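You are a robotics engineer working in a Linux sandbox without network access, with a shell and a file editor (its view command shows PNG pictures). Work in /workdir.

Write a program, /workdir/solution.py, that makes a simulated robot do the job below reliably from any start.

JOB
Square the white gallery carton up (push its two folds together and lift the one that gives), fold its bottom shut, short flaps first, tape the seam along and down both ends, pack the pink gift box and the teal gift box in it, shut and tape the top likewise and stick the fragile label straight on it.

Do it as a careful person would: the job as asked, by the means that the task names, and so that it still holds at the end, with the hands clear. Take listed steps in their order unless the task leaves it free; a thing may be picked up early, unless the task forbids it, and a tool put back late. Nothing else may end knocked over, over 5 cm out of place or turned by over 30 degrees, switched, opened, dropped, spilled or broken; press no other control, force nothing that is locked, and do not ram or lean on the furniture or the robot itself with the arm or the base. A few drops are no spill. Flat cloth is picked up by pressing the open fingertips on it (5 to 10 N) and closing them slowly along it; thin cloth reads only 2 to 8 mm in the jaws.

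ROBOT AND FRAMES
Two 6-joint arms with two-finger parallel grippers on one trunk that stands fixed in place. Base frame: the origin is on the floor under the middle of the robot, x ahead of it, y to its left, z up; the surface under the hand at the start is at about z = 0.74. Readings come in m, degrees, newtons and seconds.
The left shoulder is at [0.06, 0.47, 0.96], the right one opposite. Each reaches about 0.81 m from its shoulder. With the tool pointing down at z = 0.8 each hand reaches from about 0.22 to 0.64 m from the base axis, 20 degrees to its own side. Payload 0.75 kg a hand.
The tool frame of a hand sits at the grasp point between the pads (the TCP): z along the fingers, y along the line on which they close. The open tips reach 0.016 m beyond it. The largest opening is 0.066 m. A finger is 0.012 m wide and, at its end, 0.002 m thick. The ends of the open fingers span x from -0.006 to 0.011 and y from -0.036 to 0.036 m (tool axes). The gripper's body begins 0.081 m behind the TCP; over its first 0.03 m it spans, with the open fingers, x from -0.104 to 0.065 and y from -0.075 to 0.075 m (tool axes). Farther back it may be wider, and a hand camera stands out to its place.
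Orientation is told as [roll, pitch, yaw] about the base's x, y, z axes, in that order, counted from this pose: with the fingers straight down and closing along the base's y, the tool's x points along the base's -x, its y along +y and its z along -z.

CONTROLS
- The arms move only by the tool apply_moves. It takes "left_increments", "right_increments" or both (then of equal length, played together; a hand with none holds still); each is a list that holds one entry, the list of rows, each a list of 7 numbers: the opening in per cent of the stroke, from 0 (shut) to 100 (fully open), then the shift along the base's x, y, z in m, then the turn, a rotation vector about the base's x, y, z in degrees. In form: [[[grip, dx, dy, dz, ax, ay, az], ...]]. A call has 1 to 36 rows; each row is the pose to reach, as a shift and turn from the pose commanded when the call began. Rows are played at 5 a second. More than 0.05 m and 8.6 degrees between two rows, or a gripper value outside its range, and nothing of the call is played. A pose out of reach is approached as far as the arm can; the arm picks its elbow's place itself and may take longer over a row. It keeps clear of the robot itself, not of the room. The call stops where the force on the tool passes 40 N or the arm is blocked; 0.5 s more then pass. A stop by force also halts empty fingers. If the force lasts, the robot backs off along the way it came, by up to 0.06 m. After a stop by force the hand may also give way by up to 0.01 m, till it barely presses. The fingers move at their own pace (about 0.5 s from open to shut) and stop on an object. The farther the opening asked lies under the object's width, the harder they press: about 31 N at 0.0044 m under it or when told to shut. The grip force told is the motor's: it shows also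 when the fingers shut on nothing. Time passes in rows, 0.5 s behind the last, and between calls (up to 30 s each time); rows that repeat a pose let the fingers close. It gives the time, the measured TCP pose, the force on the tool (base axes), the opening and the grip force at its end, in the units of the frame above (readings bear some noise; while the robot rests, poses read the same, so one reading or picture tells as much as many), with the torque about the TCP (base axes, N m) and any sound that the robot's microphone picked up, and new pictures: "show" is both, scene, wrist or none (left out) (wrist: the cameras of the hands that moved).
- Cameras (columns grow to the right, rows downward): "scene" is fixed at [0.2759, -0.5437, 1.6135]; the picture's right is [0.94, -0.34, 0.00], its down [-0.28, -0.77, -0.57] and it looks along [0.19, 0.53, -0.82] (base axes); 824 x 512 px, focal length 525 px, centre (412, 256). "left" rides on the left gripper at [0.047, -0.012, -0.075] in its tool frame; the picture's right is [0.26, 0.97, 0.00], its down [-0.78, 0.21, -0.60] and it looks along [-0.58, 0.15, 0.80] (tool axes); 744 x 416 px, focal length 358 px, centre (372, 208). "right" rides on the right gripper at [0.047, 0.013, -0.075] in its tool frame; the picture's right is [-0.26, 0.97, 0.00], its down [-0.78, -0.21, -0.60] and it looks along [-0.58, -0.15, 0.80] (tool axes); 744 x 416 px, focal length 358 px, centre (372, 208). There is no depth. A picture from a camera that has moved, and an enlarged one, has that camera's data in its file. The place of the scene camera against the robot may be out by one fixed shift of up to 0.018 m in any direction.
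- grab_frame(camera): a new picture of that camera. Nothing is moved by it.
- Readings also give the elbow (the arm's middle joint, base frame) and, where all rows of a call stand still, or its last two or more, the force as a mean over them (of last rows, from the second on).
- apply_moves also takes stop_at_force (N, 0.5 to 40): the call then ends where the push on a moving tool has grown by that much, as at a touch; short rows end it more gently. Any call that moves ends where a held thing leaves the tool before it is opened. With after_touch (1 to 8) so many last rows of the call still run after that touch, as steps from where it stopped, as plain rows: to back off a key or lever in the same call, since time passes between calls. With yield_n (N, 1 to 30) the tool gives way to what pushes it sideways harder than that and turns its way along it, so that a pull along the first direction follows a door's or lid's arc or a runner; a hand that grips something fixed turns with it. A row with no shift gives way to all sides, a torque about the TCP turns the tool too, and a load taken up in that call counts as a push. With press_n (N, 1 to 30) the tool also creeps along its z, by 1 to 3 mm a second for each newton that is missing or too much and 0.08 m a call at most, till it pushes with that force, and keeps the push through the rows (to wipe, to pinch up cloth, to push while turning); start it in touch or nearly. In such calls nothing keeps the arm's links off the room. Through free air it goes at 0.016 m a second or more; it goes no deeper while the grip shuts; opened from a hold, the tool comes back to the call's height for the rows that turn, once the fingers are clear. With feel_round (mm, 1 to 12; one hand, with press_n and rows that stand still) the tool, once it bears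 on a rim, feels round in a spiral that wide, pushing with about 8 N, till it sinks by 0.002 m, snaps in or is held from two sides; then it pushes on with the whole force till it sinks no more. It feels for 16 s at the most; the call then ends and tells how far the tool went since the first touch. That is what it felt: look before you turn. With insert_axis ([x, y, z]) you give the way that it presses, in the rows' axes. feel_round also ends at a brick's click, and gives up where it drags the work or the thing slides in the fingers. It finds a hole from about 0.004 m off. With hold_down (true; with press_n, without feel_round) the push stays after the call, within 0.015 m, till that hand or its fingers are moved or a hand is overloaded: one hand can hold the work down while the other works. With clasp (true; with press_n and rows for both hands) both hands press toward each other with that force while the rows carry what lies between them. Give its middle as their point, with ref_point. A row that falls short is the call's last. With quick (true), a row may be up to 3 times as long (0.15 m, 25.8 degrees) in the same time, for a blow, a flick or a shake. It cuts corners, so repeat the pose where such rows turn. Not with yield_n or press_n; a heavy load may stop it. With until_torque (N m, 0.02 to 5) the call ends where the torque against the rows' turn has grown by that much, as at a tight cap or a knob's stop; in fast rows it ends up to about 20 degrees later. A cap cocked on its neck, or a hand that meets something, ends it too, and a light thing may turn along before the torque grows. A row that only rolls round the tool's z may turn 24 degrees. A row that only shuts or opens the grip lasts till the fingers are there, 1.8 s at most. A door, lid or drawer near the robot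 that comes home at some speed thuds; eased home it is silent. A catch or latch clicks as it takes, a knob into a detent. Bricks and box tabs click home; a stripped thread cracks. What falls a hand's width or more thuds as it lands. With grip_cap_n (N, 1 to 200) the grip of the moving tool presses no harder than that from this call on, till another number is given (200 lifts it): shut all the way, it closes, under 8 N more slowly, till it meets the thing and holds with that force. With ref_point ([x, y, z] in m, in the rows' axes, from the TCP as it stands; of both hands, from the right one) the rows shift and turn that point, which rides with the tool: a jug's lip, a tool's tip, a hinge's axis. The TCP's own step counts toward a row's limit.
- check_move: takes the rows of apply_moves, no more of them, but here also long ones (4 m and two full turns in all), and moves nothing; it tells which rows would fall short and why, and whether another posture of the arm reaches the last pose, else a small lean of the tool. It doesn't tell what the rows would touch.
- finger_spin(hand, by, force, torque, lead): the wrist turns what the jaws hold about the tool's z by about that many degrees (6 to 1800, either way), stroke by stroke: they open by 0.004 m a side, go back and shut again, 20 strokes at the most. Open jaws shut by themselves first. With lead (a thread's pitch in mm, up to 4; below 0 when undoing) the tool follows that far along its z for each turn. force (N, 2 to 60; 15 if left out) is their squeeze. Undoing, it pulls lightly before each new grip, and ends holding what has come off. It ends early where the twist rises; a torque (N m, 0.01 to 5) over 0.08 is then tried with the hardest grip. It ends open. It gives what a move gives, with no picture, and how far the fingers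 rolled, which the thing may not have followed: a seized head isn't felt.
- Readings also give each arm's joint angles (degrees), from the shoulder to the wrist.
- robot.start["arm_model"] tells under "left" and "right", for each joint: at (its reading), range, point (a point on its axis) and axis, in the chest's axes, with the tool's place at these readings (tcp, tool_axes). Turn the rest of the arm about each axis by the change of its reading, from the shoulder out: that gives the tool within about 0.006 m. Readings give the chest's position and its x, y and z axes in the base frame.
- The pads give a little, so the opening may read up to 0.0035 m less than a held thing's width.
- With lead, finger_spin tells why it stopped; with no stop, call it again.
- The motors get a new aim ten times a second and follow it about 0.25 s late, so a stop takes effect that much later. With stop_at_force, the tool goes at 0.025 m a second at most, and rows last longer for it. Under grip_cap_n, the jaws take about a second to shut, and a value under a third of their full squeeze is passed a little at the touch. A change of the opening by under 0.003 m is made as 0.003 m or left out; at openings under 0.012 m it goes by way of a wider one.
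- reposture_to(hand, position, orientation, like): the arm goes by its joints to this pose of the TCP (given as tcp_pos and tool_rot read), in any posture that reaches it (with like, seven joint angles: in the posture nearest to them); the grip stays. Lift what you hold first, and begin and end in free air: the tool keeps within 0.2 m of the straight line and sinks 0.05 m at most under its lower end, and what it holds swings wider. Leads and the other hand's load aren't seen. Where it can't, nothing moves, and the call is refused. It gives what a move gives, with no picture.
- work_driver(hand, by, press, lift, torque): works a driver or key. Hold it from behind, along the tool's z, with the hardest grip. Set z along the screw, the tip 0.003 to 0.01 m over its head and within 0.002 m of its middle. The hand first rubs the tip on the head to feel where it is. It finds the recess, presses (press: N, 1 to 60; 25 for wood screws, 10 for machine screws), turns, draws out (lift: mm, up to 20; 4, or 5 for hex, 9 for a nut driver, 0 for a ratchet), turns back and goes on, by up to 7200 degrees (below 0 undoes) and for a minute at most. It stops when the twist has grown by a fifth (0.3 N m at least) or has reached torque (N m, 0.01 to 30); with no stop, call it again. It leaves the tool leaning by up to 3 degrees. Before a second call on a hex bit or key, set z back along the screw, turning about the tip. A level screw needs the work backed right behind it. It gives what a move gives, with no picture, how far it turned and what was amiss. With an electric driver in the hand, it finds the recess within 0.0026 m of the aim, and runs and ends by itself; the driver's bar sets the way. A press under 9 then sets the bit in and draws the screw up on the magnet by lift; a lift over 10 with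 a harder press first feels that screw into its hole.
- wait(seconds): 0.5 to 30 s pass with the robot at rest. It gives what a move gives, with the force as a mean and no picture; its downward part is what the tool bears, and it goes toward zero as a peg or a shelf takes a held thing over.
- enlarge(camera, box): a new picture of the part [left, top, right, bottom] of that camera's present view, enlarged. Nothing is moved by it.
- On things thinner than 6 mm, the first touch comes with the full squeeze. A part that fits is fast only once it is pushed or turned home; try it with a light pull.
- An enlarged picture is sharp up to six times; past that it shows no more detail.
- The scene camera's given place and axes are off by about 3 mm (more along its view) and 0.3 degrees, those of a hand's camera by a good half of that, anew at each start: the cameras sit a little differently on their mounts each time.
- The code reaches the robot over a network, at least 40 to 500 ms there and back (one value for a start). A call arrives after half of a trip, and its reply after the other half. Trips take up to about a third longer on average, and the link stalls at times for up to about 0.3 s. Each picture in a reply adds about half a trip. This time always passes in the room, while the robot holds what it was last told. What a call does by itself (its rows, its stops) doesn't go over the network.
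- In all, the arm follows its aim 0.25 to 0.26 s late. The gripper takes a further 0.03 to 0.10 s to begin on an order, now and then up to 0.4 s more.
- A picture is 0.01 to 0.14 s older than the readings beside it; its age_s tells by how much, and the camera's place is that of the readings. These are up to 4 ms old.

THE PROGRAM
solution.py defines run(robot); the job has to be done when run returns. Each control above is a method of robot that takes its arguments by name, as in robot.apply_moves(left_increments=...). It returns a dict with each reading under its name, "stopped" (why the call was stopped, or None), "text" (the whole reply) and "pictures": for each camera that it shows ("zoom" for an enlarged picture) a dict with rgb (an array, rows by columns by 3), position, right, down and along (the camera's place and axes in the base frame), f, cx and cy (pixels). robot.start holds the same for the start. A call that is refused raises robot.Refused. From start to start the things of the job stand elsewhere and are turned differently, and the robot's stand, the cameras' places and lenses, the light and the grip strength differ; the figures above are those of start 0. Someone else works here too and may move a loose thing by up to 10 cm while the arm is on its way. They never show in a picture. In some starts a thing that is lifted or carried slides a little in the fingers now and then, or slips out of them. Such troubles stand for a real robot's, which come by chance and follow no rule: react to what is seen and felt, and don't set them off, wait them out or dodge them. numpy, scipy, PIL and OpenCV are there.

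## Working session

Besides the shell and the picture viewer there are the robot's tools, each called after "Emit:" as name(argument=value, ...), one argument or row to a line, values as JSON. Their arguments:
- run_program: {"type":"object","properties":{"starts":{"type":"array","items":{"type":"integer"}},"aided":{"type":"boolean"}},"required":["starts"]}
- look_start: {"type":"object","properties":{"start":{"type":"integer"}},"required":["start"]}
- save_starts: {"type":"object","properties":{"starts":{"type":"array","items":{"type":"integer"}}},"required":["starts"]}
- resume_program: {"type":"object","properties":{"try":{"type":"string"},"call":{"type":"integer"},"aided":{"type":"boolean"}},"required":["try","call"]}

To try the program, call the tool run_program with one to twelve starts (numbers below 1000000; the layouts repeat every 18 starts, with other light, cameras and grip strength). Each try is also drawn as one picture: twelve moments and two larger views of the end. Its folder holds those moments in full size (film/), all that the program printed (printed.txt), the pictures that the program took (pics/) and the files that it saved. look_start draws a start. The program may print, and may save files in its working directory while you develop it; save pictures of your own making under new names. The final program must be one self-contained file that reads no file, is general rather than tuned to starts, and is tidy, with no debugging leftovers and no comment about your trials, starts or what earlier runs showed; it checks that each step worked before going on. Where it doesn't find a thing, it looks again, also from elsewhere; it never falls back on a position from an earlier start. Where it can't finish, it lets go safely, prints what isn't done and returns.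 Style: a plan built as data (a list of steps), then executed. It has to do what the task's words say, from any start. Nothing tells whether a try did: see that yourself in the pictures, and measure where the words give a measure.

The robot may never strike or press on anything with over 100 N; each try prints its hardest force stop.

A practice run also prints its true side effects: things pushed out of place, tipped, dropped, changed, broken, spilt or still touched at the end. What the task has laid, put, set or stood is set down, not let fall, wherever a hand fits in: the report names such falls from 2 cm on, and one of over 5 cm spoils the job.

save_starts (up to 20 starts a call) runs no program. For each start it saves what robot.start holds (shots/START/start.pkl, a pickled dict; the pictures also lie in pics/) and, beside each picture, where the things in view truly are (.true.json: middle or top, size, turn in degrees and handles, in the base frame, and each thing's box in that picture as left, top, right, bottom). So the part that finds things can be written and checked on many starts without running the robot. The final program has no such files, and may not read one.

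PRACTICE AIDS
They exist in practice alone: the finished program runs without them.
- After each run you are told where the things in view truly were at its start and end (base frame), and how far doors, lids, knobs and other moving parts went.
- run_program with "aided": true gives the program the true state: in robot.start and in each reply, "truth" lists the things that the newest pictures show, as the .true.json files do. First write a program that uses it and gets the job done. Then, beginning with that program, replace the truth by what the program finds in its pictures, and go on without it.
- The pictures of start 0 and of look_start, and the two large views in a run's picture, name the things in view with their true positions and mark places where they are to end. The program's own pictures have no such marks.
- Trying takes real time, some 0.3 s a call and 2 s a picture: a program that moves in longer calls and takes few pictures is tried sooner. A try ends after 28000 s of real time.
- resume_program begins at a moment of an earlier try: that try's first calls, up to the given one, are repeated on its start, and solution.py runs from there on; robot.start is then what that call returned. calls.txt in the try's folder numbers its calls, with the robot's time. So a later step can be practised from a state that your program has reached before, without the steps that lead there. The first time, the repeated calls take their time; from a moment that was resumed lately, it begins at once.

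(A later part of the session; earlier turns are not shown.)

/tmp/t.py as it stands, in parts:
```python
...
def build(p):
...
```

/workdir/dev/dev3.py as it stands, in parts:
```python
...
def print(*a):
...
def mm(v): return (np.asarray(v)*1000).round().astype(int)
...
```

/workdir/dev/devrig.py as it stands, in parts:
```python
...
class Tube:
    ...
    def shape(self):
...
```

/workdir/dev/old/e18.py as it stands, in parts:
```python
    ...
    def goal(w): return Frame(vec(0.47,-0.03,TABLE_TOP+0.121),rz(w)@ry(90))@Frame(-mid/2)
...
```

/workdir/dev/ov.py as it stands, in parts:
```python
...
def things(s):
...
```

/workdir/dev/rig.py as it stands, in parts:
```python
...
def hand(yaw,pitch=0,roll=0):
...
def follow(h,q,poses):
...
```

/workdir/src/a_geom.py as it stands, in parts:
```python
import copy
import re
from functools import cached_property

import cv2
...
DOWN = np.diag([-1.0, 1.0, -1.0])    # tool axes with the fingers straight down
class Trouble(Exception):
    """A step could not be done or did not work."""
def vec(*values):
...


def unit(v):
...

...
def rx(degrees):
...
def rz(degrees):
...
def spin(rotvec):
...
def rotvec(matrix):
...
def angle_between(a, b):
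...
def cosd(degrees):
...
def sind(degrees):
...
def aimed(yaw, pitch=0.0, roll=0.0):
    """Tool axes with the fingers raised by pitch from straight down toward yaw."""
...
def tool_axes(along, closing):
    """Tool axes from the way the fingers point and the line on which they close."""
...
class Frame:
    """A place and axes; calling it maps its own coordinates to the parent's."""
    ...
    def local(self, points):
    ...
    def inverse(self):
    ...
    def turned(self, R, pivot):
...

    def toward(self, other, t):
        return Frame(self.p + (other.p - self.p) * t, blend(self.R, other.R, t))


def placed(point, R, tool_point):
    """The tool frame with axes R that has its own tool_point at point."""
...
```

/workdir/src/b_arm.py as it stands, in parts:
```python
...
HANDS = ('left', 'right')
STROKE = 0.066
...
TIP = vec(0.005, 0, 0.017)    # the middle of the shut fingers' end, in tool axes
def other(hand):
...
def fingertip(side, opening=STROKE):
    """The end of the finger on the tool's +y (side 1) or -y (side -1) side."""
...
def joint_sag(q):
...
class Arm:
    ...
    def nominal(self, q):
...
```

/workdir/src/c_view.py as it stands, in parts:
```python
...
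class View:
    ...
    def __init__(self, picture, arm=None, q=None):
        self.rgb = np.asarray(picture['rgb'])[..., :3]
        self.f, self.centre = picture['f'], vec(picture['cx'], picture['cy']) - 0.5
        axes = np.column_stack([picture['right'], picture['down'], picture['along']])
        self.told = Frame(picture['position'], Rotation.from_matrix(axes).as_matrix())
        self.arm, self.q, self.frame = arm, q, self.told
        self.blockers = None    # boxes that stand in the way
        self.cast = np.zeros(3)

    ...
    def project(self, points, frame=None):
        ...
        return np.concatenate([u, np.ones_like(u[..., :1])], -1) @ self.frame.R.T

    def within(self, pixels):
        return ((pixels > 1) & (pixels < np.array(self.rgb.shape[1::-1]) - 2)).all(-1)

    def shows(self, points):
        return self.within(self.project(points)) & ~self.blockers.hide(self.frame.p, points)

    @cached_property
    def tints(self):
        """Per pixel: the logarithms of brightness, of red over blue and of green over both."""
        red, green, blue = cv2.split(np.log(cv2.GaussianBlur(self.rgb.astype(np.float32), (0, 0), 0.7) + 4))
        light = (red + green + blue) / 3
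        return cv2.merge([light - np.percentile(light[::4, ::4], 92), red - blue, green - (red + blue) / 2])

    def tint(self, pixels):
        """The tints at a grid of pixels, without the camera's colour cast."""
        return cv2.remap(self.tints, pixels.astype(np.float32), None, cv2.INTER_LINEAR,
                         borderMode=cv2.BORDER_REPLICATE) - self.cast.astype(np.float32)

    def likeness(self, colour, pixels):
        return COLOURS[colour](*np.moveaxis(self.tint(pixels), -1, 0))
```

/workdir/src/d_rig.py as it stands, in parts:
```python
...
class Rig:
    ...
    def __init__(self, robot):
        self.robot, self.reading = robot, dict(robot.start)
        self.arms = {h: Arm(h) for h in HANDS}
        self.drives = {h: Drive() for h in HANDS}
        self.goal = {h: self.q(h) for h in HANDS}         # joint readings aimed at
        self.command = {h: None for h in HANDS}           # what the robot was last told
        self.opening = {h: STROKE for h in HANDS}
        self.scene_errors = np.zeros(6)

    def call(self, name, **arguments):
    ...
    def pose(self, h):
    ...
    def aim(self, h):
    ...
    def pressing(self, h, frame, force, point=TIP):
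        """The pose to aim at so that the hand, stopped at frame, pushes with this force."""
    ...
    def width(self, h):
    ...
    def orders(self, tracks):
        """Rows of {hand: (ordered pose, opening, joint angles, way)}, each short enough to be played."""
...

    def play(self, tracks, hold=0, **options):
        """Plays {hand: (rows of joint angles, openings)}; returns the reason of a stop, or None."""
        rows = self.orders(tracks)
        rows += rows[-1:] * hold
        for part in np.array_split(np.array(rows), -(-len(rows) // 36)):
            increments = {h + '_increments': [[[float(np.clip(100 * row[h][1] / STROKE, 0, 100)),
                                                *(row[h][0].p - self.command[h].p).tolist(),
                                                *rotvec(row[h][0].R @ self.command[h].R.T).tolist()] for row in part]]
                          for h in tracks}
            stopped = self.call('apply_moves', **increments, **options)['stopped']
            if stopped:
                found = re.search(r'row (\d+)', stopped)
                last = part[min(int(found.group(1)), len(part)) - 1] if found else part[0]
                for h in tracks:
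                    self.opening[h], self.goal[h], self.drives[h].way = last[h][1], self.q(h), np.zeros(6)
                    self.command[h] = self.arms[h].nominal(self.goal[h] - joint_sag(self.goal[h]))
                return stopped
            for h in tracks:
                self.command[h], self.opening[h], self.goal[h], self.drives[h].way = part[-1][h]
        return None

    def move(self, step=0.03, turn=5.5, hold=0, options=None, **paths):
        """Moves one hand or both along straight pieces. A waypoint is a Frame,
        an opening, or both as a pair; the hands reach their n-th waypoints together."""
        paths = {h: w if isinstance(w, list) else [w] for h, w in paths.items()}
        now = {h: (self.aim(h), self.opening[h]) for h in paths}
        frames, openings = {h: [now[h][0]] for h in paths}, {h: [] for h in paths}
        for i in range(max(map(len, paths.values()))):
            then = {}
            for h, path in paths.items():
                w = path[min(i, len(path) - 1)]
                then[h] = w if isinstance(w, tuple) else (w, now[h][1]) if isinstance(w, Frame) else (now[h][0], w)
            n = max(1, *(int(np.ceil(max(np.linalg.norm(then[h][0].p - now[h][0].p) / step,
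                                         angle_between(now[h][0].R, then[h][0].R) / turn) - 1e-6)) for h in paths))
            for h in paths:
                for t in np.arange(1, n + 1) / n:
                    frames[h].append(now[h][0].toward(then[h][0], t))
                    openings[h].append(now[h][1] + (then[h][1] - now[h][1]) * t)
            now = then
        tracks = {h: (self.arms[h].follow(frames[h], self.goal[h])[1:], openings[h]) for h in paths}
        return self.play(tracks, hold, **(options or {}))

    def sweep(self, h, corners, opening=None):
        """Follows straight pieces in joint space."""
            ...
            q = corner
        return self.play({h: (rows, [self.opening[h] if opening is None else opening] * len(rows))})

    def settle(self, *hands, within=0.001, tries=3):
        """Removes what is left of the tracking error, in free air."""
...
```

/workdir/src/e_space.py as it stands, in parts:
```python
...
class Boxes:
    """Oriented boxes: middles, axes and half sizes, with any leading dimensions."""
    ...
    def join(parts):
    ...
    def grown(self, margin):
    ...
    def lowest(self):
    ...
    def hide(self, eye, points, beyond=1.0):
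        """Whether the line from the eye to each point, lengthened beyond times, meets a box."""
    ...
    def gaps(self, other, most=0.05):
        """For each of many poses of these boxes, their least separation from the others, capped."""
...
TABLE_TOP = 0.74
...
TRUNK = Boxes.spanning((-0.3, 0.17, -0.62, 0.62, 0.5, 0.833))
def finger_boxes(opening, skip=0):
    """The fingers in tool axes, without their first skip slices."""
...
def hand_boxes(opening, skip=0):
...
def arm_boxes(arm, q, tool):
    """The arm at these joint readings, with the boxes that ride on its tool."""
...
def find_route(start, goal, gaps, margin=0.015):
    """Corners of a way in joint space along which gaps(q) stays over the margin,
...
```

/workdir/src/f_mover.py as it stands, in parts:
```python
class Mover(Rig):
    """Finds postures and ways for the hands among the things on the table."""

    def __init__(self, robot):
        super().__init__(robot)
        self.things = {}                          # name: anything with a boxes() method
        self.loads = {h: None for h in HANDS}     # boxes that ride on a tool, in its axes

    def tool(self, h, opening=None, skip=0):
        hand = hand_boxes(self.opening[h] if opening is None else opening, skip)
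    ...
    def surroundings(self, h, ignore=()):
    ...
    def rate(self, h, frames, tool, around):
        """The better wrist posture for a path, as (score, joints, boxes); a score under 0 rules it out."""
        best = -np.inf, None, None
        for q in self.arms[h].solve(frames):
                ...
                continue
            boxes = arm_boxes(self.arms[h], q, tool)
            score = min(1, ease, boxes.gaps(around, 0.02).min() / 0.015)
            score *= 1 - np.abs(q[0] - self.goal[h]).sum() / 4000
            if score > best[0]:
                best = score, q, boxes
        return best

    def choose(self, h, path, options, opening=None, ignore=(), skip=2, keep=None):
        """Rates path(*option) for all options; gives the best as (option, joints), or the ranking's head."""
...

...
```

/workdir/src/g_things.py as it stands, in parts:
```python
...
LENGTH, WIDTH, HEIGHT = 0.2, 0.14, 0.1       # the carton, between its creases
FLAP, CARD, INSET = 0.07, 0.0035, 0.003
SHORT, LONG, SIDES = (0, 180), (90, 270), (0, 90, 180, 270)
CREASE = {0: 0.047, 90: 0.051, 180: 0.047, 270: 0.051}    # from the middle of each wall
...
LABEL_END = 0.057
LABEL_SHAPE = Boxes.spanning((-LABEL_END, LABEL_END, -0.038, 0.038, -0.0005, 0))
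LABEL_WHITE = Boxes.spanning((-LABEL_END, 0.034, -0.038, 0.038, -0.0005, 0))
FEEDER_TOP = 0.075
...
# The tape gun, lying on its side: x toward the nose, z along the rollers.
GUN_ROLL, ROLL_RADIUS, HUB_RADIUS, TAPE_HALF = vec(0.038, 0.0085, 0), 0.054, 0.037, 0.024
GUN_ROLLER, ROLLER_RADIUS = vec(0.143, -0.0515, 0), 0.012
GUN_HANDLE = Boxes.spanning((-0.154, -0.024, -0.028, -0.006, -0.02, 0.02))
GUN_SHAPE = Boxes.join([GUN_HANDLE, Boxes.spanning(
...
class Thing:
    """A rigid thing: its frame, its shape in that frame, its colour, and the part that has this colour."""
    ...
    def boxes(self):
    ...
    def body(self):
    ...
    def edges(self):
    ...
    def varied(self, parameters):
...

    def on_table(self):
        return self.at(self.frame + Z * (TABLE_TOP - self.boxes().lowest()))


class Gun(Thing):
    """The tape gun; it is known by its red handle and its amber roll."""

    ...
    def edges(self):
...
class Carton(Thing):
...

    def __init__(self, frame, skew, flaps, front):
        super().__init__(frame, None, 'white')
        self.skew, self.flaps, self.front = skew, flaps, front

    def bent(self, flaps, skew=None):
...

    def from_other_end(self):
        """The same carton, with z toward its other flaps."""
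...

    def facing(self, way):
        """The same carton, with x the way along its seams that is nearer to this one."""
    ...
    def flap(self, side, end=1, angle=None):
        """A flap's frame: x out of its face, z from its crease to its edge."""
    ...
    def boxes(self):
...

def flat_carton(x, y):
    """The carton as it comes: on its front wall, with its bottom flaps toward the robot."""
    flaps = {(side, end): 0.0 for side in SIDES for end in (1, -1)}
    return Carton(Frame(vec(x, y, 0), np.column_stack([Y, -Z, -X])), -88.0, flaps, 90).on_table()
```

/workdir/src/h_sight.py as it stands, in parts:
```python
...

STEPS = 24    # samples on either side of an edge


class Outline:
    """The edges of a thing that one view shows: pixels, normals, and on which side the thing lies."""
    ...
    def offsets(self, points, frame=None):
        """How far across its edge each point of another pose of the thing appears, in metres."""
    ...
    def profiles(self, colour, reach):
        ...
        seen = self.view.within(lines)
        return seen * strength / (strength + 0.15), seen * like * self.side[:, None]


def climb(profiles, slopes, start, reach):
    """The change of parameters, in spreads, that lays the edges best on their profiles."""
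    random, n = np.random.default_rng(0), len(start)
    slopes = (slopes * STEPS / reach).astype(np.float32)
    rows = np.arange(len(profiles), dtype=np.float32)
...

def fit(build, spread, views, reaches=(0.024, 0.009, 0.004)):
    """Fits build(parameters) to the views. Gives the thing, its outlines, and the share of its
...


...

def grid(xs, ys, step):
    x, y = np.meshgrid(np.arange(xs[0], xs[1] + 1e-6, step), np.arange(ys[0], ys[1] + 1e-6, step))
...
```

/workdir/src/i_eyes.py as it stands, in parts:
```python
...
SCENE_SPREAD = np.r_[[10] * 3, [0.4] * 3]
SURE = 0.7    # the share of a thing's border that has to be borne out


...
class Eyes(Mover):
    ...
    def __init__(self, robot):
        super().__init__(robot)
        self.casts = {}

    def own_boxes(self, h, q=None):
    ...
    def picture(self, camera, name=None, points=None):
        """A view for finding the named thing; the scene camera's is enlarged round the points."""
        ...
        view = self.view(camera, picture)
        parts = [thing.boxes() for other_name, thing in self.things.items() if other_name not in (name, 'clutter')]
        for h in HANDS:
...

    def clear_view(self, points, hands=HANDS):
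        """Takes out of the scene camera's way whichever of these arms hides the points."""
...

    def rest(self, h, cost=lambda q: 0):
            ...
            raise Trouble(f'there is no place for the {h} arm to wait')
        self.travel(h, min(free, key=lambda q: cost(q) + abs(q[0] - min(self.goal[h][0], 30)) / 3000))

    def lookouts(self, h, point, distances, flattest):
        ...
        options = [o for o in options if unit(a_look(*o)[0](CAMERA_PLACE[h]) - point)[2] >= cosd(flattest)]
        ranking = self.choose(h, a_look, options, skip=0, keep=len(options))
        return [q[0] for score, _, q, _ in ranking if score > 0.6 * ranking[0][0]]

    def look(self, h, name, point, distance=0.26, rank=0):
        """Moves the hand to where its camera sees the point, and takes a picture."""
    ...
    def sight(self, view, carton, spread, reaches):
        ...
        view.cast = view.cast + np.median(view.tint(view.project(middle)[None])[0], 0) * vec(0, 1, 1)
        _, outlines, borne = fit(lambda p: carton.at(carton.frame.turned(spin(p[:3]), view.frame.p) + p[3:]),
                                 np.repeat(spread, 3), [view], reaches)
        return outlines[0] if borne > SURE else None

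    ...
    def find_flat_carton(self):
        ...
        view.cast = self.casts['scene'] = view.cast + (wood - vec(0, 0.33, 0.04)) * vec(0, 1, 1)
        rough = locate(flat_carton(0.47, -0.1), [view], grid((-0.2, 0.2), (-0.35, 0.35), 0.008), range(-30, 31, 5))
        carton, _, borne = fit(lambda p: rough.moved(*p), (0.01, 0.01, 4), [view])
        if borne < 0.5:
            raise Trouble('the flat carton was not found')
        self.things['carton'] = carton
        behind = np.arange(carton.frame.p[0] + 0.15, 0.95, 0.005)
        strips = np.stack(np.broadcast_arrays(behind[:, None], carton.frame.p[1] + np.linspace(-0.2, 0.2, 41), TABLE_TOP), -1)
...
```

View /workdir/pics/m.png

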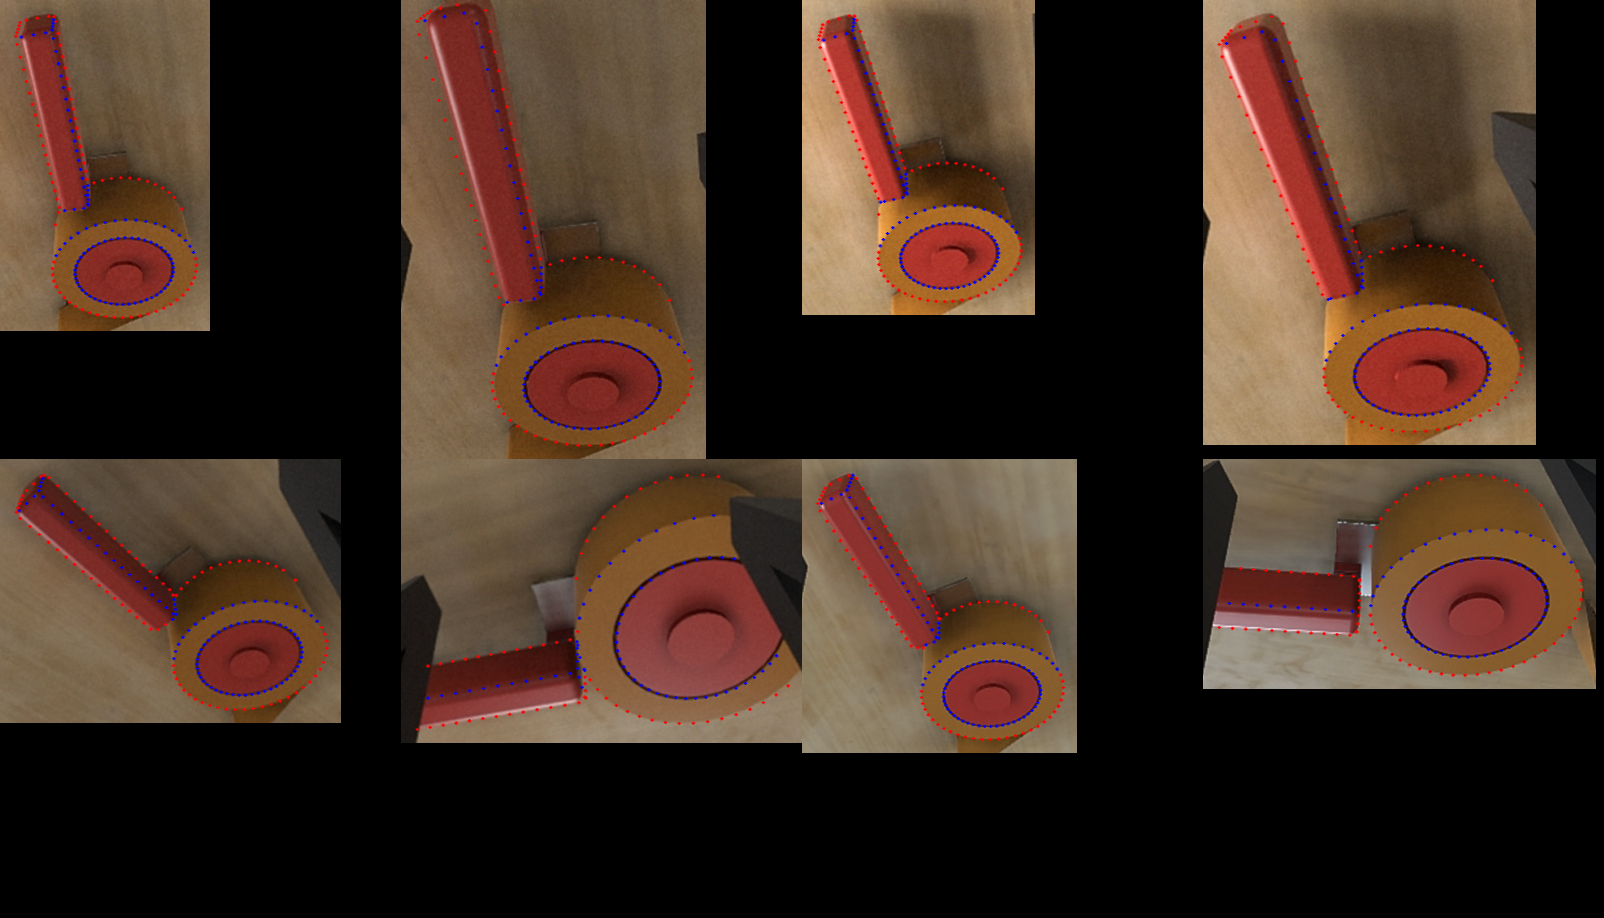

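```bash
cd /workdir; python3 - <<'E'
s=open('src/g_things.py').read()
s=s.replace("vec(0.038, 0.0085, 0), 0.054","vec(0.036, 0.0105, 0), 0.054").replace("vec(0.143, -0.0515, 0), 0.012","vec(0.143, -0.051, 0), 0.012")
s=s.replace("(-0.154, -0.024, -0.028, -0.006, -0.02, 0.02))","(-0.15, -0.023, -0.0275, -0.007, -0.016, 0.013))")
s=s.replace("(-LABEL_END, 0.034, -0.038","(-LABEL_END, 0.030, -0.038")
s=s.replace("""    def on_table(self):
        return self.at(self.frame + Z * (TABLE_TOP - self.boxes().lowest()))
""","""    def on_table(self):
        return self.at(self.frame + Z * (TABLE_TOP - self.boxes().lowest()))

    def own_shape(self):
        return self.boxes().at(self.frame.inverse())
""")
s=s.replace("""    def __init__(self, frame, skew, flaps, front):
""","""    spread = (0.01, 0.01, 4, 1, 1, 5) + (10,) * 4 + (3,) * 4

    def __init__(self, frame, skew, flaps, front):
""")
s=s.replace("""    def from_other_end(self):""","""    def varied(self, p):
        flaps = zip([(side, end) for end in (1, -1) for side in SIDES], p[6:])
        carton = self.bent({flap: self.flaps[flap] + change for flap, change in flaps}, self.skew + p[5])
        rocked = spin(vec(p[3], p[4], 0) + rotvec(self.level().R @ self.frame.R.T))
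        return carton.at(self.frame.turned(rocked, self.frame.p)).moved(*p[:3]).on_table()

    def level(self):
        \"\"\"The nearest frame in which it rests flat on an end or a wall.\"\"\"
        ups = [self.frame.R[:, 2], -self.frame.R[:, 2]] + [self.wall(side).R[:, 0] for side in SIDES]
        up = max(ups, key=lambda v: v[2])
        return Frame(self.frame.p, Rotation.align_vectors(Z, up)[0].as_matrix() @ self.frame.R)

    def base(self):
        \"\"\"The middle of the front wall's inner face: x away from the upper flaps, z into the carton.\"\"\"
        return self.wall(self.front) @ Frame(-X * CARD / 2, -np.column_stack([Z, Y, X]))

    def sheared(self, skew):
        \"\"\"The carton with another skew, its front wall left where it is.\"\"\"
        carton = self.bent({}, skew)
        return carton.at(carton.frame + (self.base().p - carton.base().p))

    def from_other_end(self):""")
open('src/g_things.py','w').write(s)

s=open('src/h_sight.py').read()
a=s.index('def fit(build'); b=s.index('def grid(')
s=s[:a]+'''class Fit:
    """build(parameters), fitted to views. Borne is the share of the thing's border that the pictures
    bear out; slack is how loosely they fix each parameter, in spreads."""

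    def __init__(self, build, spread, views, reaches=(0.024, 0.009, 0.004)):
        spread = np.asarray(spread, float)
        p, self.borne, self.slack = np.zeros(len(spread)), 0.0, np.ones(len(spread))
        for reach in reaches + (None,):
            self.thing = build(p * spread)
            self.outlines = [o for o in (Outline(view, self.thing) for view in views) if len(o.index)]
            border = sum(np.abs(o.side).sum() for o in self.outlines)
            if border < 8:
                return
            nudged = [build((p + 0.01 * e) * spread).edges()[0] for e in np.eye(len(p))]
            slopes = np.concatenate([np.column_stack([o.offsets(points) / 0.01 for points in nudged])
                                     for o in self.outlines])
            if reach:
                profiles = np.concatenate([sum(o.profiles(self.thing.colour, reach)) for o in self.outlines])
                p = p + climb(profiles, slopes, p, reach)
        for o in self.outlines:
            o.judge(self.thing.colour)
        self.borne = sum(o.borne.sum() for o in self.outlines) / border
        firm = slopes[np.concatenate([o.sharp | o.borne for o in self.outlines])] / 0.004
        self.slack = np.sqrt(np.diag(np.linalg.inv(firm.T @ firm + np.eye(len(p)))))

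    def sure(self):
        return self.borne > SURE and self.slack[:3].max() < 0.4


def locate(guesses, views, shifts):
    """The guess, and the shift of it, with which the colours fit the thing's border best."""
    best = -np.inf, guesses[0]
    for thing in guesses:
        score, count = np.zeros(len(shifts)), np.zeros(len(shifts))
        (points, ways), body = thing.edges(), thing.body()
        for view in views:
            eye = view.frame.p
            aside = unit(np.cross(ways, points - eye))
            behind, ahead = (body.hide(eye, points + s * 0.0007 * aside, 9) for s in (-1, 1))
            border = np.nonzero(behind != ahead)[0]
            border = border[np.linspace(0, len(border) - 1, 60).astype(int)]
            outward = aside[border] * np.where(behind[border], 0.006, -0.006)[:, None]
            inner, outer = (view.project(points[border] + s * outward + shifts[:, None]) for s in (-1, 1))
            seen = view.open_at(inner) & view.open_at(outer)
            score += (seen * (view.likeness(thing.colour, inner) - view.likeness(thing.colour, outer))).sum(1)
            count += seen.sum(1)
        score /= np.maximum(count, 40) + 10
        k = np.argmax(score)
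        if score[k] > best[0]:
            best = score[k], thing.at(thing.frame + shifts[k])
    return best[1]


'''+s[b:]
s=s.replace("STEPS = 24    # samples on either side of an edge\n","STEPS = 24    # samples on either side of an edge\nSURE = 0.7    # the share of a thing's border that has to be borne out\n")
s=s.replace("""        return seen * strength / (strength + 0.15), seen * like * self.side[:, None]
""","""        return seen * strength / (strength + 0.15), seen * like * self.side[:, None]

    def judge(self, colour):
        \"\"\"Marks the points at which the picture has an edge, and those at which it has the thing's border.\"\"\"
        edge, border = (profile[:, STEPS - 2:STEPS + 3].max(1) for profile in self.profiles(colour, 0.014))
        self.sharp, self.borne = edge > 0.4, border > 0.25
""")
open('src/h_sight.py','w').write(s)

s=open('src/c_view.py').read()
s=s.replace("""        self.blockers = None    # boxes that stand in the way
""","""        self.blockers = self.arms = None    # all boxes that stand in the way, and those of the robot
""")
s=s.replace("""    @cached_property
    def tints(self):""","""    @cached_property
    def unhidden(self):
        rows, columns = np.mgrid[4:self.rgb.shape[0] + 4:8, 4:self.rgb.shape[1] + 4:8]
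        rays = self.rays(np.stack([columns, rows], -1).reshape(-1, 2))
        return ~self.arms.hide(self.frame.p, self.frame.p + rays, 9).reshape(rows.shape)

    def open_at(self, pixels):
        \"\"\"Whether these pixels lie in the picture and clear of the robot.\"\"\"
        cells = np.clip(pixels // 8, 0, np.array(self.unhidden.shape[::-1]) - 1).astype(int)
        return self.within(pixels) & self.unhidden[cells[..., 1], cells[..., 0]]

    @cached_property
    def tints(self):""")
open('src/c_view.py','w').write(s)

s=open('src/d_rig.py').read()
a=s.index('    def play(self'); b=s.index('    def move(self')
s=s[:a]+'''    def play(self, tracks, hold=0, **options):
        """Plays {hand: (rows of joint angles, openings)}, then stands for hold rows."""
        rows = self.orders(tracks)
        rows += rows[-1:] * hold
        while rows:
            part = rows[:-(-len(rows) // -(-len(rows) // 36))]
            increments = {h + '_increments': [[[float(np.clip(100 * row[h][1] / STROKE, 0, 100)),
                                                *(row[h][0].p - self.command[h].p).tolist(),
                                                *rotvec(row[h][0].R @ self.command[h].R.T).tolist()] for row in part]]
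                          for h in tracks}
            stopped = self.call('apply_moves', **increments, **options)['stopped']
            if not stopped:
                for h in tracks:
                    self.command[h], self.opening[h], self.goal[h], self.drives[h].way = part[-1][h]
                rows = rows[len(part):]
                continue
            found = re.search(r'row (\\d+)', stopped)
            played = int(np.clip(int(found.group(1)), 1, len(part))) if found else 1
            for h in tracks:
                self.opening[h], self.goal[h], self.drives[h].way = part[played - 1][h][1], self.q(h), np.zeros(6)
                self.command[h] = self.arms[h].nominal(self.goal[h] - joint_sag(self.goal[h]))
            if 'left the tool' not in stopped or any(self.loads[h] is not None for h in tracks):
                raise Trouble(f'the move was stopped: {stopped}')
            rows = rows[played:]    # a flap that slips from between the fingers is no loss
            if rows:
                rows = self.orders({h: ([row[h][2] for row in rows], [row[h][1] for row in rows]) for h in tracks})

'''+s[b:]
s=s.replace("        return self.play(tracks, hold, **(options or {}))","        self.play(tracks, hold, **(options or {}))").replace("        return self.play({h: (rows,","        self.play({h: (rows,")
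s=s.replace("        self.scene_errors = np.zeros(6)\n","        self.loads = {h: None for h in HANDS}             # boxes that ride on a tool, in its axes\n        self.scene_errors = np.zeros(6)\n")
open('src/d_rig.py','w').write(s)

s=open('src/f_mover.py').read()
s=s.replace("""        self.things = {}                          # name: anything with a boxes() method
        self.loads = {h: None for h in HANDS}     # boxes that ride on a tool, in its axes
""","""        self.things = {}    # what stands on the table, by name
""")
a=s.index('    def choose(self')
s=s[:a]+'''    def choose(self, h, path, options, opening=None, ignore=(), skip=2):
        """Ranks the options as (score, option, joints). Each path(*option) has to begin in free air;
        later on, the ignored things and the fingers' first skip slices don't count."""
        tool, around = self.tool(h, opening, skip), self.surroundings(h, ignore)
        whole, everything = self.tool(h, opening), self.surroundings(h)
        rated = []
        for i, option in enumerate(options):
            score, q = self.rate(h, path(*option), tool, around)
            if score > 0 and arm_boxes(self.arms[h], q[:1], whole).gaps(everything, 0.01)[0] > 0.001:
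                rated.append((score * (1 - 0.15 * i / len(options)), option, q))
        if not rated:
            raise NoPosture(f'the {h} hand has no posture for {path.__name__.replace("_", " ")}')
        return sorted(rated, key=lambda r: -r[0])

    def travel(self, h, q, opening=None):
        """Goes to these joint readings round whatever is in the way."""
        tool, around = self.tool(h, max(self.opening[h], opening or 0)), self.surroundings(h)
        if np.abs(q - self.goal[h]).max() > 0.01:
            route = find_route(self.goal[h], q, lambda rows: arm_boxes(self.arms[h], rows, tool).gaps(around, 0.02))
            self.sweep(h, route, opening)

    def approach(self, h, path, options, opening=None, ignore=(), skip=2):
        """Goes to the beginning of the best path, and gives its option."""
        _, option, q = self.choose(h, path, options, opening, ignore, skip)[0]
        self.travel(h, q[0], opening)
        return option

    def room(self, name, frames):
        """The least gap between the thing at these frames and the other things."""
        others = [TRUNK] + [thing.boxes() for other_name, thing in self.things.items() if other_name != name]
        moved = self.things[name].own_shape().carried(np.array([f.p for f in frames]), np.array([f.R for f in frames]))
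        return moved.gaps(Boxes.join(others)).min()
'''
s=s.replace("as (score, joints, boxes); a score","as (score, joints); a score").replace("best = -np.inf, None, None","best = -np.inf, None").replace("""            boxes = arm_boxes(self.arms[h], q, tool)
            score = min(1, ease, boxes.gaps(around, 0.02).min() / 0.015)""","""            score = min(1, ease, arm_boxes(self.arms[h], q, tool).gaps(around, 0.02).min() / 0.015)""").replace("best = score, q, boxes","best = score, q")
s=s.replace("class Mover(Rig):",'''class NoPosture(Trouble):
    """A hand cannot follow any of the paths offered."""


class Mover(Rig):''')
open('src/f_mover.py','w').write(s)

s=open('src/i_eyes.py').read()
s=s.replace("SURE = 0.7    # the share of a thing's border that has to be borne out\n","TABLE_GRID = grid((0.26, 0.72), (-0.74, 0.44), 0.008)\n")
s=s.replace("""        self.casts = {}
""","""        self.casts = {}    # each camera's colour cast
        self.overview = self.view('scene', robot.start['pictures']['scene'])
""")
a=s.index("        parts = [thing.boxes() for other_name"); b=s.index("    def clear_view")
s=s[:a]+'''        view.arms = Boxes.join([finger_boxes(self.width(h)).at(self.pose(h)) if h == camera else
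                                arm_boxes(self.arms[h], self.q(h), hand_boxes(self.width(h))).grown(0.003)
                                for h in HANDS])
        view.blockers = Boxes.join([view.arms] + [thing.boxes() for other_name, thing in self.things.items()
                                                  if other_name not in (name, 'clutter')]
                                   + [load.at(self.pose(h)) for h, load in self.loads.items()
                                      if load is not None and self.held[h].name != name])
        view.cast = self.casts.get(camera, np.zeros(3))
        return view

'''+s[b:]
s=s.replace("        self.casts = {}    #","        self.held = {}     # hand: what it holds\n        self.casts = {}    #")
s=s.replace("abs(q[0] - min(self.goal[h][0], 30))","abs(q[0] - min(self.goal[h][0], 10))")
s=s.replace("""        ranking = self.choose(h, a_look, options, skip=0, keep=len(options))
        return [q[0] for score, _, q, _ in ranking""","""        ranking = self.choose(h, a_look, options, skip=0)
        return [q[0] for score, _, q in ranking""")
s=s.replace("""        _, outlines, borne = fit(lambda p: carton.at(carton.frame.turned(spin(p[:3]), view.frame.p) + p[3:]),
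                                 np.repeat(spread, 3), [view], reaches)
        return outlines[0] if borne > SURE else None""","""        fit = Fit(lambda p: carton.at(carton.frame.turned(spin(p[:3]), view.frame.p) + p[3:]),
                  np.repeat(spread, 3), [view], reaches)
        return fit.outlines[0] if fit.borne > SURE else None""")
s=s.replace("""        rough = locate(flat_carton(0.47, -0.1), [view], grid((-0.2, 0.2), (-0.35, 0.35), 0.008), range(-30, 31, 5))
        carton, _, borne = fit(lambda p: rough.moved(*p), (0.01, 0.01, 4), [view])
        if borne < 0.5:
            raise Trouble('the flat carton was not found')
        self.things['carton'] = carton
""","""        rough = locate([flat_carton().moved(0, 0, turn) for turn in range(-30, 31, 5)], [view], TABLE_GRID)
        fit = Fit(lambda p: rough.moved(*p), Thing.spread, [view])
        if fit.borne < 0.5:
            raise Trouble('the flat carton was not found')
        self.things['carton'] = carton = fit.thing
""")
s=s.rstrip()+'''

    def match(self, thing, views):
        """The best fit of the thing at its known place or, failing that, anywhere near it."""
        fit = Fit(thing.varied, thing.spread, views)
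        if fit.sure() and fit.borne > 0.88:
            return fit
        rough = locate([thing.moved(0, 0, turn) for turn in range(-40, 41, 8)], views,
                       grid((-0.12, 0.12), (-0.12, 0.12), 0.006))
        return max(fit, Fit(rough.varied, rough.spread, views), key=lambda f: (f.sure(), f.borne + 0.03 * (f is fit)))

    def see(self, name, *hands):
        """Finds a thing anew: with the hands given left where they are and their cameras helping, then
        with the arms out of the way, then all over the table."""
        thing = self.things[name]
        points = thing.edges()[0]
        for near in [hands, ()][not hands:]:
            self.clear_view(points, [h for h in HANDS if h not in near])
            views = [self.picture('scene', name, points)] + [self.picture(h, name) for h in near]
            fit = self.match(thing, views)
            if fit.sure():
                self.things[name] = fit.thing
                return fit.thing
        return self.search(name, thing)

    def search(self, name, thing):
        """Looks for a thing all over the table, with the scene camera and then with those of the hands."""
        table, views = TABLE_GRID + Z * TABLE_TOP, []
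        guesses = [thing.moved(0, 0, turn) for turn in range(-180, 180, 10)]
        guesses = [guess.at(guess.frame - guess.frame.p * vec(1, 1, 0)) for guess in guesses]
        for camera, y in (('scene', 0), ('left', 0.2), ('right', -0.45), ('right', -0.15), ('left', 0)):
            if camera == 'scene':
                self.clear_view(table)
                views.append(self.picture('scene', name))
            else:
                views.append(self.look(camera, name, vec(0.47, y, TABLE_TOP), 0.36))
                self.rest(camera)
            rough = locate(guesses, views, TABLE_GRID)
            self.clear_view(rough.edges()[0])
            fit = Fit(rough.varied, rough.spread, [self.picture('scene', name, rough.edges()[0])] + views[1:])
            if fit.sure():
                self.things[name] = fit.thing
                return fit.thing
        raise Trouble(f'the {name} was not found')
'''
open('src/i_eyes.py','w').write(s)
s=open('src/g_things.py').read()
s=s.replace("def flat_carton(x, y):","def flat_carton():").replace("Frame(vec(x, y, 0), np.column_stack([Y, -Z, -X]))","Frame(vec(0, 0, 0), np.column_stack([Y, -Z, -X]))")
open('src/g_things.py','w').write(s)
s=open('src/a_geom.py').read()
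s=s.replace("import re\n","import re\nfrom collections import namedtuple\n")
s=s.replace("""    def toward(self, other, t):""","""    def near(self, other, distance, degrees):
        return np.linalg.norm(self.p - other.p) < distance and angle_between(self.R, other.R) < degrees

    def toward(self, other, t):""")
open('src/a_geom.py','w').write(s)
E
cat > src/j_hands.py <<'E'
# ---------------------------------------------------------------- handling

Held = namedtuple('Held', 'name thing grip')    # grip: the tool's frame in the thing's
LEAD, TRAIL = vec(0.0005, 0, 0.017), vec(0.01, 0, 0.017)    # the two corners of a finger's end
FULL_GRIP = 200


def backed(frame, distance):
    return frame - frame.R[:, 2] * distance


class Hands(Eyes):
    """Takes hold of things and lets them go."""

    def go(self, h, path, step=0.02, **pace):
        self.move(step, **pace, **{h: path})

    def close_in(self, h, name, path, options, opening, ignore=()):
        """Goes to the beginning of the best path to a thing and looks again from there, till the thing
        has stayed in its place. Gives the path's option."""
        for _ in range(4):
            option = self.approach(h, path, options(), opening, (name, *ignore))
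            self.see(name, h)
            start = path(*option)[0]
            if start.near(self.aim(h), 0.015, 8):
                self.go(h, start)
                self.settle(h)
                return option
        raise Trouble(f'the {name} does not stay in its place')

    def take(self, h, name, widths, force=FULL_GRIP):
        """Shuts the fingers on a thing, which has to read between these widths."""
        self.go(h, 0.0, hold=3 if force == FULL_GRIP else 5, options={'grip_cap_n': force})
        if not widths[0] <= self.width(h) <= widths[1]:
            raise Trouble(f'the {name} is not properly in the {h} hand')
        thing = self.things.pop(name)
        self.hold(h, name, thing, thing.frame.inverse() @ self.aim(h))

    def hold(self, h, name, thing, grip):
        self.held[h], self.loads[h] = Held(name, thing, grip), thing.own_shape().at(grip.inverse())

    def carried(self, h):
        """The thing in this hand, where it is now."""
        return self.held[h].thing.at(self.aim(h) @ self.held[h].grip.inverse())

    def release(self, h, opening, place=None):
        """Opens the fingers; the thing is then expected at this place, or on the table under the hand."""
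        thing = self.carried(h)
        self.things[self.held.pop(h).name] = thing.at(place) if place else thing.on_table()
        self.loads[h] = None
        self.go(h, opening, hold=2)

    def press(self, h, frame, force):
        self.go(h, self.pressing(h, frame, force), 0.005, hold=1)

    def lift_off(self, h, height=0.05):
        """Takes a pressing hand straight up from where it truly is."""
        frame = self.pose(h)
        self.go(h, [frame + Z * 0.005, frame + Z * height], 0.01)

    def withdraw(self, h):
        """Gets the hand clear of whatever it is near, and takes it to its place of rest."""
        now, tool, around = self.pose(h), self.tool(h), self.surroundings(h)
        if self.own_boxes(h, self.q(h)[None]).gaps(around)[0] < 0.008:
            back, best = -now.R[:, 2], (-np.inf, None)
            for way in (back, Z, unit(back + Z), unit(back * vec(1, 1, 0) + Z * 0.1)):
                frames = [now + way * distance for distance in np.linspace(0, 0.1, 11)]
                try:
                    q = self.arms[h].follow(frames, self.q(h))
                except Trouble:
                    continue
                best = max(best, (arm_boxes(self.arms[h], q, tool).gaps(around, 0.01).sum(), frames), key=lambda b: b[0])
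            if best[1]:
                self.go(h, [now, best[1][-1]], 0.012)
        self.rest(h)
E
cat > src/k_square.py <<'E'


# -------------------------------------------------------- squaring the carton

class Squaring(Hands):
    """Opens the flat carton and sets it square."""

    def is_square(self):
        return abs(self.see('carton').skew) < 11

    def square_up(self):
        if self.things['carton'].skew < -76:
            self.lift_fold()
        else:
            self.push_wall()

    def lift_fold(self):
        """The left hand holds the lower layer down by the ledge that its longer flap leaves;
        the right one gets a finger under the fold that gives and swings it up toward the other."""
        def pin(lean, y, x, z):
            base = self.things['carton'].base()
            return placed(base(x - CREASE[0] - FLAP, y, z - CARD), base.R @ rx(-lean) @ aimed(0, 28), LEAD)

        def scoop(angle, radius, out):
            base = self.things['carton'].base()
            point = vec(-0.1, -LENGTH / 2, 0) + rx(-angle) @ vec(0, -radius, -out)
            return placed(base(point), base.R @ rx(45) @ DOWN, fingertip(-1))

        def pinning_the_ledge(*option):
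            return [pin(*option, -0.012, 0.04), pin(*option, 0, 0.003)]

        def lifting_the_fold():
            return [scoop(0, 0.155, -0.04), scoop(0, 0.131, 0.003)] + [scoop(a, 0.127, 0.004) for a in (35, 70)]

        self.close_in('right', 'carton', lifting_the_fold, lambda: [()], STROKE)
        where = self.close_in('left', 'carton', pinning_the_ledge, lambda: [
            (lean, y) for lean in (0, 12, 24, 35) for y in (-0.01, 0.015, 0.04)], 0.0)
        self.move(0.01, left=pin(*where, -0.012, 0.008), right=scoop(0, 0.148, CARD - 0.008))
        self.settle('left', 'right')
        self.move(0.004, hold=1, left=pin(*where, -0.012, -0.005), right=scoop(0, 0.148, CARD + 0.005))
        left, right = self.pose('left')(LEAD)[2] - TABLE_TOP, self.pose('right')(fingertip(-1))[2] - TABLE_TOP
        self.move(0.004, left=pin(*where, -0.01, left + 0.007), right=scoop(0, 0.146, CARD - right - 0.001))
        self.settle('left')
        self.go('left', [pin(*where, 0.003, left + 0.007), pin(*where, 0.002, left - 0.003)], 0.003, hold=1)
        ledge = self.pose('left')(LEAD)[2] - TABLE_TOP - left
        print('touch', mm([left, right]), 'ledge', round(ledge * 1000, 1), where)
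        if not 0.0015 < ledge < 0.0058:
            raise Trouble('the finger has missed the lower flap')
        self.go('right', scoop(0, 0.13, CARD - right - 0.001), 0.003)
        self.go('right', [scoop(a, 0.128, 0.0035) for a in range(10, 71, 10)], 0.01, hold=3)
        self.go('right', [scoop(a, 0.127, 0.004) for a in range(60, 14, -5)] + [scoop(15, 0.17, 0.004)], 0.01)
        self.things['carton'] = self.things['carton'].sheared(-63)
        self.lift_off('left', 0.015)
        self.go('left', self.aim('left') + vec(-0.02, 0, 0.02))

    def push_wall(self):
        """With the lower flap held down, pushes the short wall far past upright, since it springs back."""
        def pin(yaw, y, opening, x, z):
            base = self.things['carton'].base()
            return placed(base(-0.107 + x, y, z), base.R @ aimed(yaw, 45), TRAIL)

        def push(angle, out=CARD):
            base, pitch = self.things['carton'].base(), np.interp(angle, [20, 60, 90, 150], [75, 80, 70, 25])
            point = vec(-0.02, -LENGTH / 2, 0) + rx(-angle) @ vec(0, -0.125, -out)
            return placed(base(point), base.R @ aimed(90, pitch), LEAD)

        def holding_the_flap(*option):
            return [pin(*option, -0.035, 0.015), pin(*option, 0, 0.008), pin(*option, 0, 0)]

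        def pushing_the_wall():
            start = self.things['carton'].skew + 90
            return [push(start, 0.015) - Y * 0.03] + [push(angle) for angle in np.linspace(start, 145, 8)]

        for opening, yaws in ((STROKE, (0, -12)), (0.03, (-20, -35)), (0.01, (-45, -60))):
            try:
                where = self.close_in('left', 'carton', holding_the_flap, lambda: [
                    (yaw, y, opening) for yaw in yaws for y in (-0.03, -0.015, 0, 0.015)], opening)
                break
            except NoPosture:
                continue
        else:
            raise Trouble('the left hand cannot reach the lower flap')
        self.approach('right', pushing_the_wall, [()], STROKE, ('carton',))
        self.go('left', [pin(*where, 0, 0.008), pin(*where, 0, -0.008)], 0.006)
        start = self.things['carton'].skew + 90
        self.go('right', [push(start, 0.012)] + [push(a) for a in np.r_[np.arange(start, 145, 6), 145]], 0.015, hold=8)
        self.call('wait', seconds=3)
        self.go('right', [push(angle) for angle in range(140, 74, -5)] + [push(75, 0.03)], 0.012)
        self.things['carton'] = self.things['carton'].sheared(-5)
        self.lift_off('left', 0.012)
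        self.go('left', self.aim('left') + vec(-0.04, 0, 0.01))
E
cat > src/l_turn.py <<'E'


# --------------------------------------------------------- turning the carton

FOLDING_PLACE = Frame(vec(0.42, -0.15, 0), rz(133))    # where both hands reach all flaps and the whole seam
FILLING_PLACE = Frame(vec(0.44, -0.27, 0), rz(115))    # where the right hand reaches into it
LID = 0.053    # the outside of the shut flaps, above the carton's middle


class Turning(Squaring):
    """Stands the carton on either end at a place of work."""

    def __init__(self, robot):
        super().__init__(robot)
        self.end = 'bottom'    # the end toward which the carton's z points

    def stands(self, end, place):
        if end != self.end:
            self.end, self.things['carton'] = end, self.things['carton'].from_other_end()
        carton = self.things['carton'] = self.see('carton').facing(place.R[:, 0])
        return carton.frame.near(place + Z * carton.frame.p[2], 0.012, 6)

    def stand(self, end, place):
        if self.things['carton'].frame.R[2, 2] < -0.7:
            self.tip_over()
        else:
            self.carry(place)

    def low_way(self, goal, clearance):
        """Frames that take the carton to the goal, just clear of the table."""
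        carton = self.things['carton']
        return [carton.at(carton.frame.toward(goal, t)).on_table().frame + Z * clearance for t in np.linspace(0, 1, 9)]

    def carry(self, place):
        """Takes the carton by a flap and the wall under it, and stands it at the place."""
        clearance = 0.002 if self.things['carton'].frame.R[2, 2] > 0.7 else 0.025

        def carrying_the_carton(side, roll, lean, turn, slant=0):
            carton = self.things['carton']
            grip = carton.wall(side) @ Frame(Z * 0.056, rx(lean) @ tool_axes(-Z, X * roll))
            held = carton.frame.inverse() @ grip
            way = [frame @ held for frame in self.low_way(place @ Frame(Z * 0, rz(turn)), clearance)]
            down = way[-1] - Z * (clearance - 0.001)
            return [backed(grip, 0.1), grip] + way + [down, backed(down, 0.1)]

        def options():
            carton = self.things['carton']
            sides = [side for side in LONG + SHORT if carton.wall(side).R[2, 0] > -0.5 and carton.flaps[side, 1] < 12]
            turns = [turn for turn in (0, 180) if self.room('carton', self.low_way(
                place @ Frame(Z * 0, rz(turn)), clearance)[2:]) > 0.005]
            return [(side, roll, lean, turn) for side in sides for lean in (0, 15, -15) for roll in (1, -1) for turn in turns]

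        path = carrying_the_carton(*self.close_in('right', 'carton', carrying_the_carton, options, 0.03))
        self.go('right', path[1], 0.015)
        self.take('right', 'carton', (0.0005, 0.008))
        self.go('right', path[2:-2], 0.015, turn=4)
        self.go('right', path[-2], 0.006)
        self.release('right', 0.03)
        self.go('right', path[-1])

    def tip_over(self):
        """Lays the carton that stands on its open flaps on a long wall, those flaps toward the robot.
        The right hand pushes a short flap aside to take the near long flap by its end."""
        opening, inward = 0.028, 0.034

        def lower():
            return self.things['carton'].from_other_end().facing(FOLDING_PLACE.R[:, 0])

        def steady(yaw, pitch, roll, height=0.0):
            frame = lower().frame
            return placed(frame(0, 0, LID + height), frame.R @ aimed(yaw, pitch, roll), TIP)

        def steadying_the_carton(*option):
            return [steady(*option, 0.04), steady(*option)]

        def at_flap(depth):
            carton = lower()
            y = carton.frame.local(carton.flap(90, -1)(0, 0, 0.04))[1]
            return placed(carton.frame(-0.1035 + depth, y, -0.096), carton.frame.R @ aimed(0, 55), LEAD)

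        def way(x, y):
            turn = lower().frame.inverse() @ self.things['carton'].frame
            return self.low_way(Frame(vec(x, y, 0), rz(90) @ rx(90)) @ turn, 0.012)

        def tipping_the_carton(x, y):
            held = self.things['carton'].frame.inverse() @ at_flap(inward)
            frames = [frame @ held for frame in way(x, y)]
            down = frames[-1] - Z * 0.012
            return [at_flap(-0.025), at_flap(0), at_flap(inward)] + frames + [down, down - Y * 0.06]

        def options():
            return [(x, y) for y in (-0.1, -0.13, -0.16) for x in (0.46, 0.48) if self.room('carton', way(x, y)) > 0.008]

        path = tipping_the_carton(*self.close_in('right', 'carton', tipping_the_carton, options, opening))
        where = self.approach('left', steadying_the_carton, [
            (yaw, pitch, roll) for pitch in (60, 45) for yaw in (180, 160) for roll in (0, 180)], 0.05, ('carton',))
        self.go('left', steady(*where, 0.004), 0.01)
        self.press('left', steady(*where), -Z * 15)
        self.go('right', path[2], 0.004, hold=1)
        self.settle('right')
        self.take('right', 'carton', (0.0005, 0.008))
        self.lift_off('left', 0.06)
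        self.things['carton'] = self.carried('right')
        self.rest('left')
        self.go('right', path[3], 0.008)
        self.go('right', path[4:-2], 0.015, turn=4)
        self.go('right', path[-2], 0.008)
        self.release('right', opening)
        self.go('right', path[-1], 0.01)
        carton = self.things['carton']
        self.things['carton'] = carton.bent({(max(SHORT, key=lambda side: -carton.wall(side).p[1]), 1): 18})
E
cat > src/m_fold.py <<'E'


# ------------------------------------------------------------ folding flaps

SHORT_SHUT = 85    # from here on, the long flaps pass over the short ones


class Folding(Turning):
    """Folds the upper flaps. Each has to go well past its place, since the card springs back."""

    def __init__(self, robot):
        super().__init__(robot)
        self.overbend = {}    # (end, side): the angle to which that short flap was last pushed

    def expect_flaps(self, angles):
        self.things['carton'] = self.things['carton'].bent({(side, 1): angle for side, angle in angles.items()})

    def short_flaps_shut(self):
        carton = self.see('carton')
        return min(carton.flaps[side, 1] for side in SHORT) >= SHORT_SHUT

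    def fold_short_flaps(self):
        carton = self.things['carton']
        if self.end == 'bottom' and max(carton.flaps[side, 1] for side in SHORT) < 15:
            self.break_crease()
        else:
            self.squeeze_short_flaps()

    def break_crease(self):
        """Bends one short flap by a pinch; that keeps the open tube from shearing flat."""
        def pinch(side, roll, lean, angle):
            return self.things['carton'].flap(side, 1, angle) @ Frame(Z * 0.06, rx(lean) @ tool_axes(-Z, X * roll))

        def bending_a_flap(*option):
            start = self.things['carton'].flaps[option[0], 1]
            return [pinch(*option, start) + Z * 0.05] + [pinch(*option, a) for a in np.linspace(start, 50, 6)]

        where = self.close_in('right', 'carton', bending_a_flap, lambda: [
            (side, roll, lean) for lean in (0, 15, -15) for side in (180, 0) for roll in (1, -1)], 0.03)
        path = bending_a_flap(*where)
        self.go('right', path[1], 0.015)
        self.go('right', 0.0, hold=3, options={'grip_cap_n': 20})
        self.go('right', path[2:], 0.008, turn=4, hold=2)
        self.go('right', [pinch(*where, 40), pinch(*where, 28)], 0.008, turn=4)
        self.go('right', 0.03, hold=2)
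        self.go('right', backed(self.aim('right'), 0.06))
        self.expect_flaps({where[0]: 26})

    def squeeze_short_flaps(self):
        """Each hand pushes its flap in with one finger, then squeezes the crease between flap and wall."""
        sides, leans, rolls = {'right': 180, 'left': 0}, {'right': 0, 'left': 16}, {}

        def at(h, angle, roll, out=0.0):
            def course(*values):
                return np.interp(angle, [0, 30, 60, 90, 110, 135, 160, 175], values)
            carton = self.things['carton']
            wall = carton.wall(sides[h])
            pitch = course(32, 25, 15, 8, 4, 0, 0, 0) + leans[h] * course(0.5, 0.6, 0.8, 1, 1, 1, 1, 1)
            R, opening = wall.R @ aimed(180, pitch, roll), course(50, 55, 62, 62, 55, 38, 20, 10) / 1000
            point = carton.flap(sides[h], 1, angle)(CARD / 2 + out + 0.002 * max(0, cosd(angle)), 0,
                                                    course(56, 56, 54, 50, 47, 42, 38, 36) / 1000)
            return placed(point - R[:, 0] * 0.01, R, fingertip(-np.sign(R[:, 1] @ wall.R[:, 0]), opening)), opening

        def start(h):
            return self.things['carton'].flaps[sides[h], 1]

        for h in sides:
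            def folding_a_short_flap(roll):
                return ([at(h, start(h), roll, 0.02)[0] + Z * (0.04 + 0.04 * sind(start(h)))]
                        + [at(h, angle, roll)[0] for angle in np.linspace(start(h), 165, 10)])
            rolls[h], = self.close_in(h, 'carton', folding_a_short_flap, lambda: [(90,), (-90,)], 0.055, (other(h),))
        ends = {}
        for h, side in sides.items():
            last = self.overbend.get((self.end, side))
            ends[h] = 163 if last is None else min(175, last + 2 * max(0, 89 - start(h)))
            self.overbend[self.end, side] = ends[h]
        self.move(0.01, **{h: at(h, start(h), rolls[h], 0.008) for h in sides})
        self.settle(*sides)
        self.move(0.006, hold=1, options={'grip_cap_n': FULL_GRIP},
                  **{h: [at(h, a, rolls[h]) for a in np.linspace(start(h), ends[h], 30)] for h in sides})
        self.call('wait', seconds=9)
        self.move(0.01, hold=1, **{h: [at(h, a, rolls[h]) for a in np.linspace(ends[h], 75, 10)] for h in sides})
        self.move(**{h: self.aim(h) + Z * 0.08 for h in sides})
        self.expect_flaps({side: 88 for side in SHORT})

    def long_flaps_folded(self):
        carton = self.see('carton')
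        return min(carton.flaps[side, 1] for side in LONG) > 36

    def fold_long_flaps(self):
        """Both hands lay the long flaps flat; they spring half open till the tape holds them."""
        sides, ways = {'right': 90, 'left': 270}, {}

        def at(h, angle, roll, yaw, out=0.0):
            carton = self.things['carton']
            point = carton.flap(sides[h], 1, angle)(CARD / 2 + 0.002 + out, 0, 0.056 - 0.008 * angle / 90)
            return placed(point, carton.wall(sides[h]).R @ aimed(180 + yaw, 55 - angle / 9, roll), TIP)

        def start(h):
            return self.things['carton'].flaps[sides[h], 1]

        for h in sides:
            def folding_a_long_flap(*option):
                return [at(h, start(h), *option, 0.025) + Z * 0.02] + [at(h, a, *option) for a in np.linspace(start(h), 90, 7)]
            ways[h] = self.close_in(h, 'carton', folding_a_long_flap, lambda: [
                (roll, yaw) for yaw in (0, 20, -20, 40, -40, 55, -55) for roll in (0, 90, -90, 180)], 0.0, (other(h),))
        self.move(0.01, **{h: at(h, start(h), *ways[h], 0.006) for h in sides})
        self.settle(*sides)
        self.move(0.006, hold=1, **{h: [at(h, a, *ways[h]) for a in np.linspace(start(h), 92, 19)] for h in sides})
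        self.call('wait', seconds=6)
        self.move(0.008, **{h: [at(h, a, *ways[h]) for a in range(90, 39, -10)] + [at(h, 40, *ways[h], 0.03)] for h in sides})
        self.expect_flaps({side: 46 for side in LONG})
E
```

```text
(no output)
```

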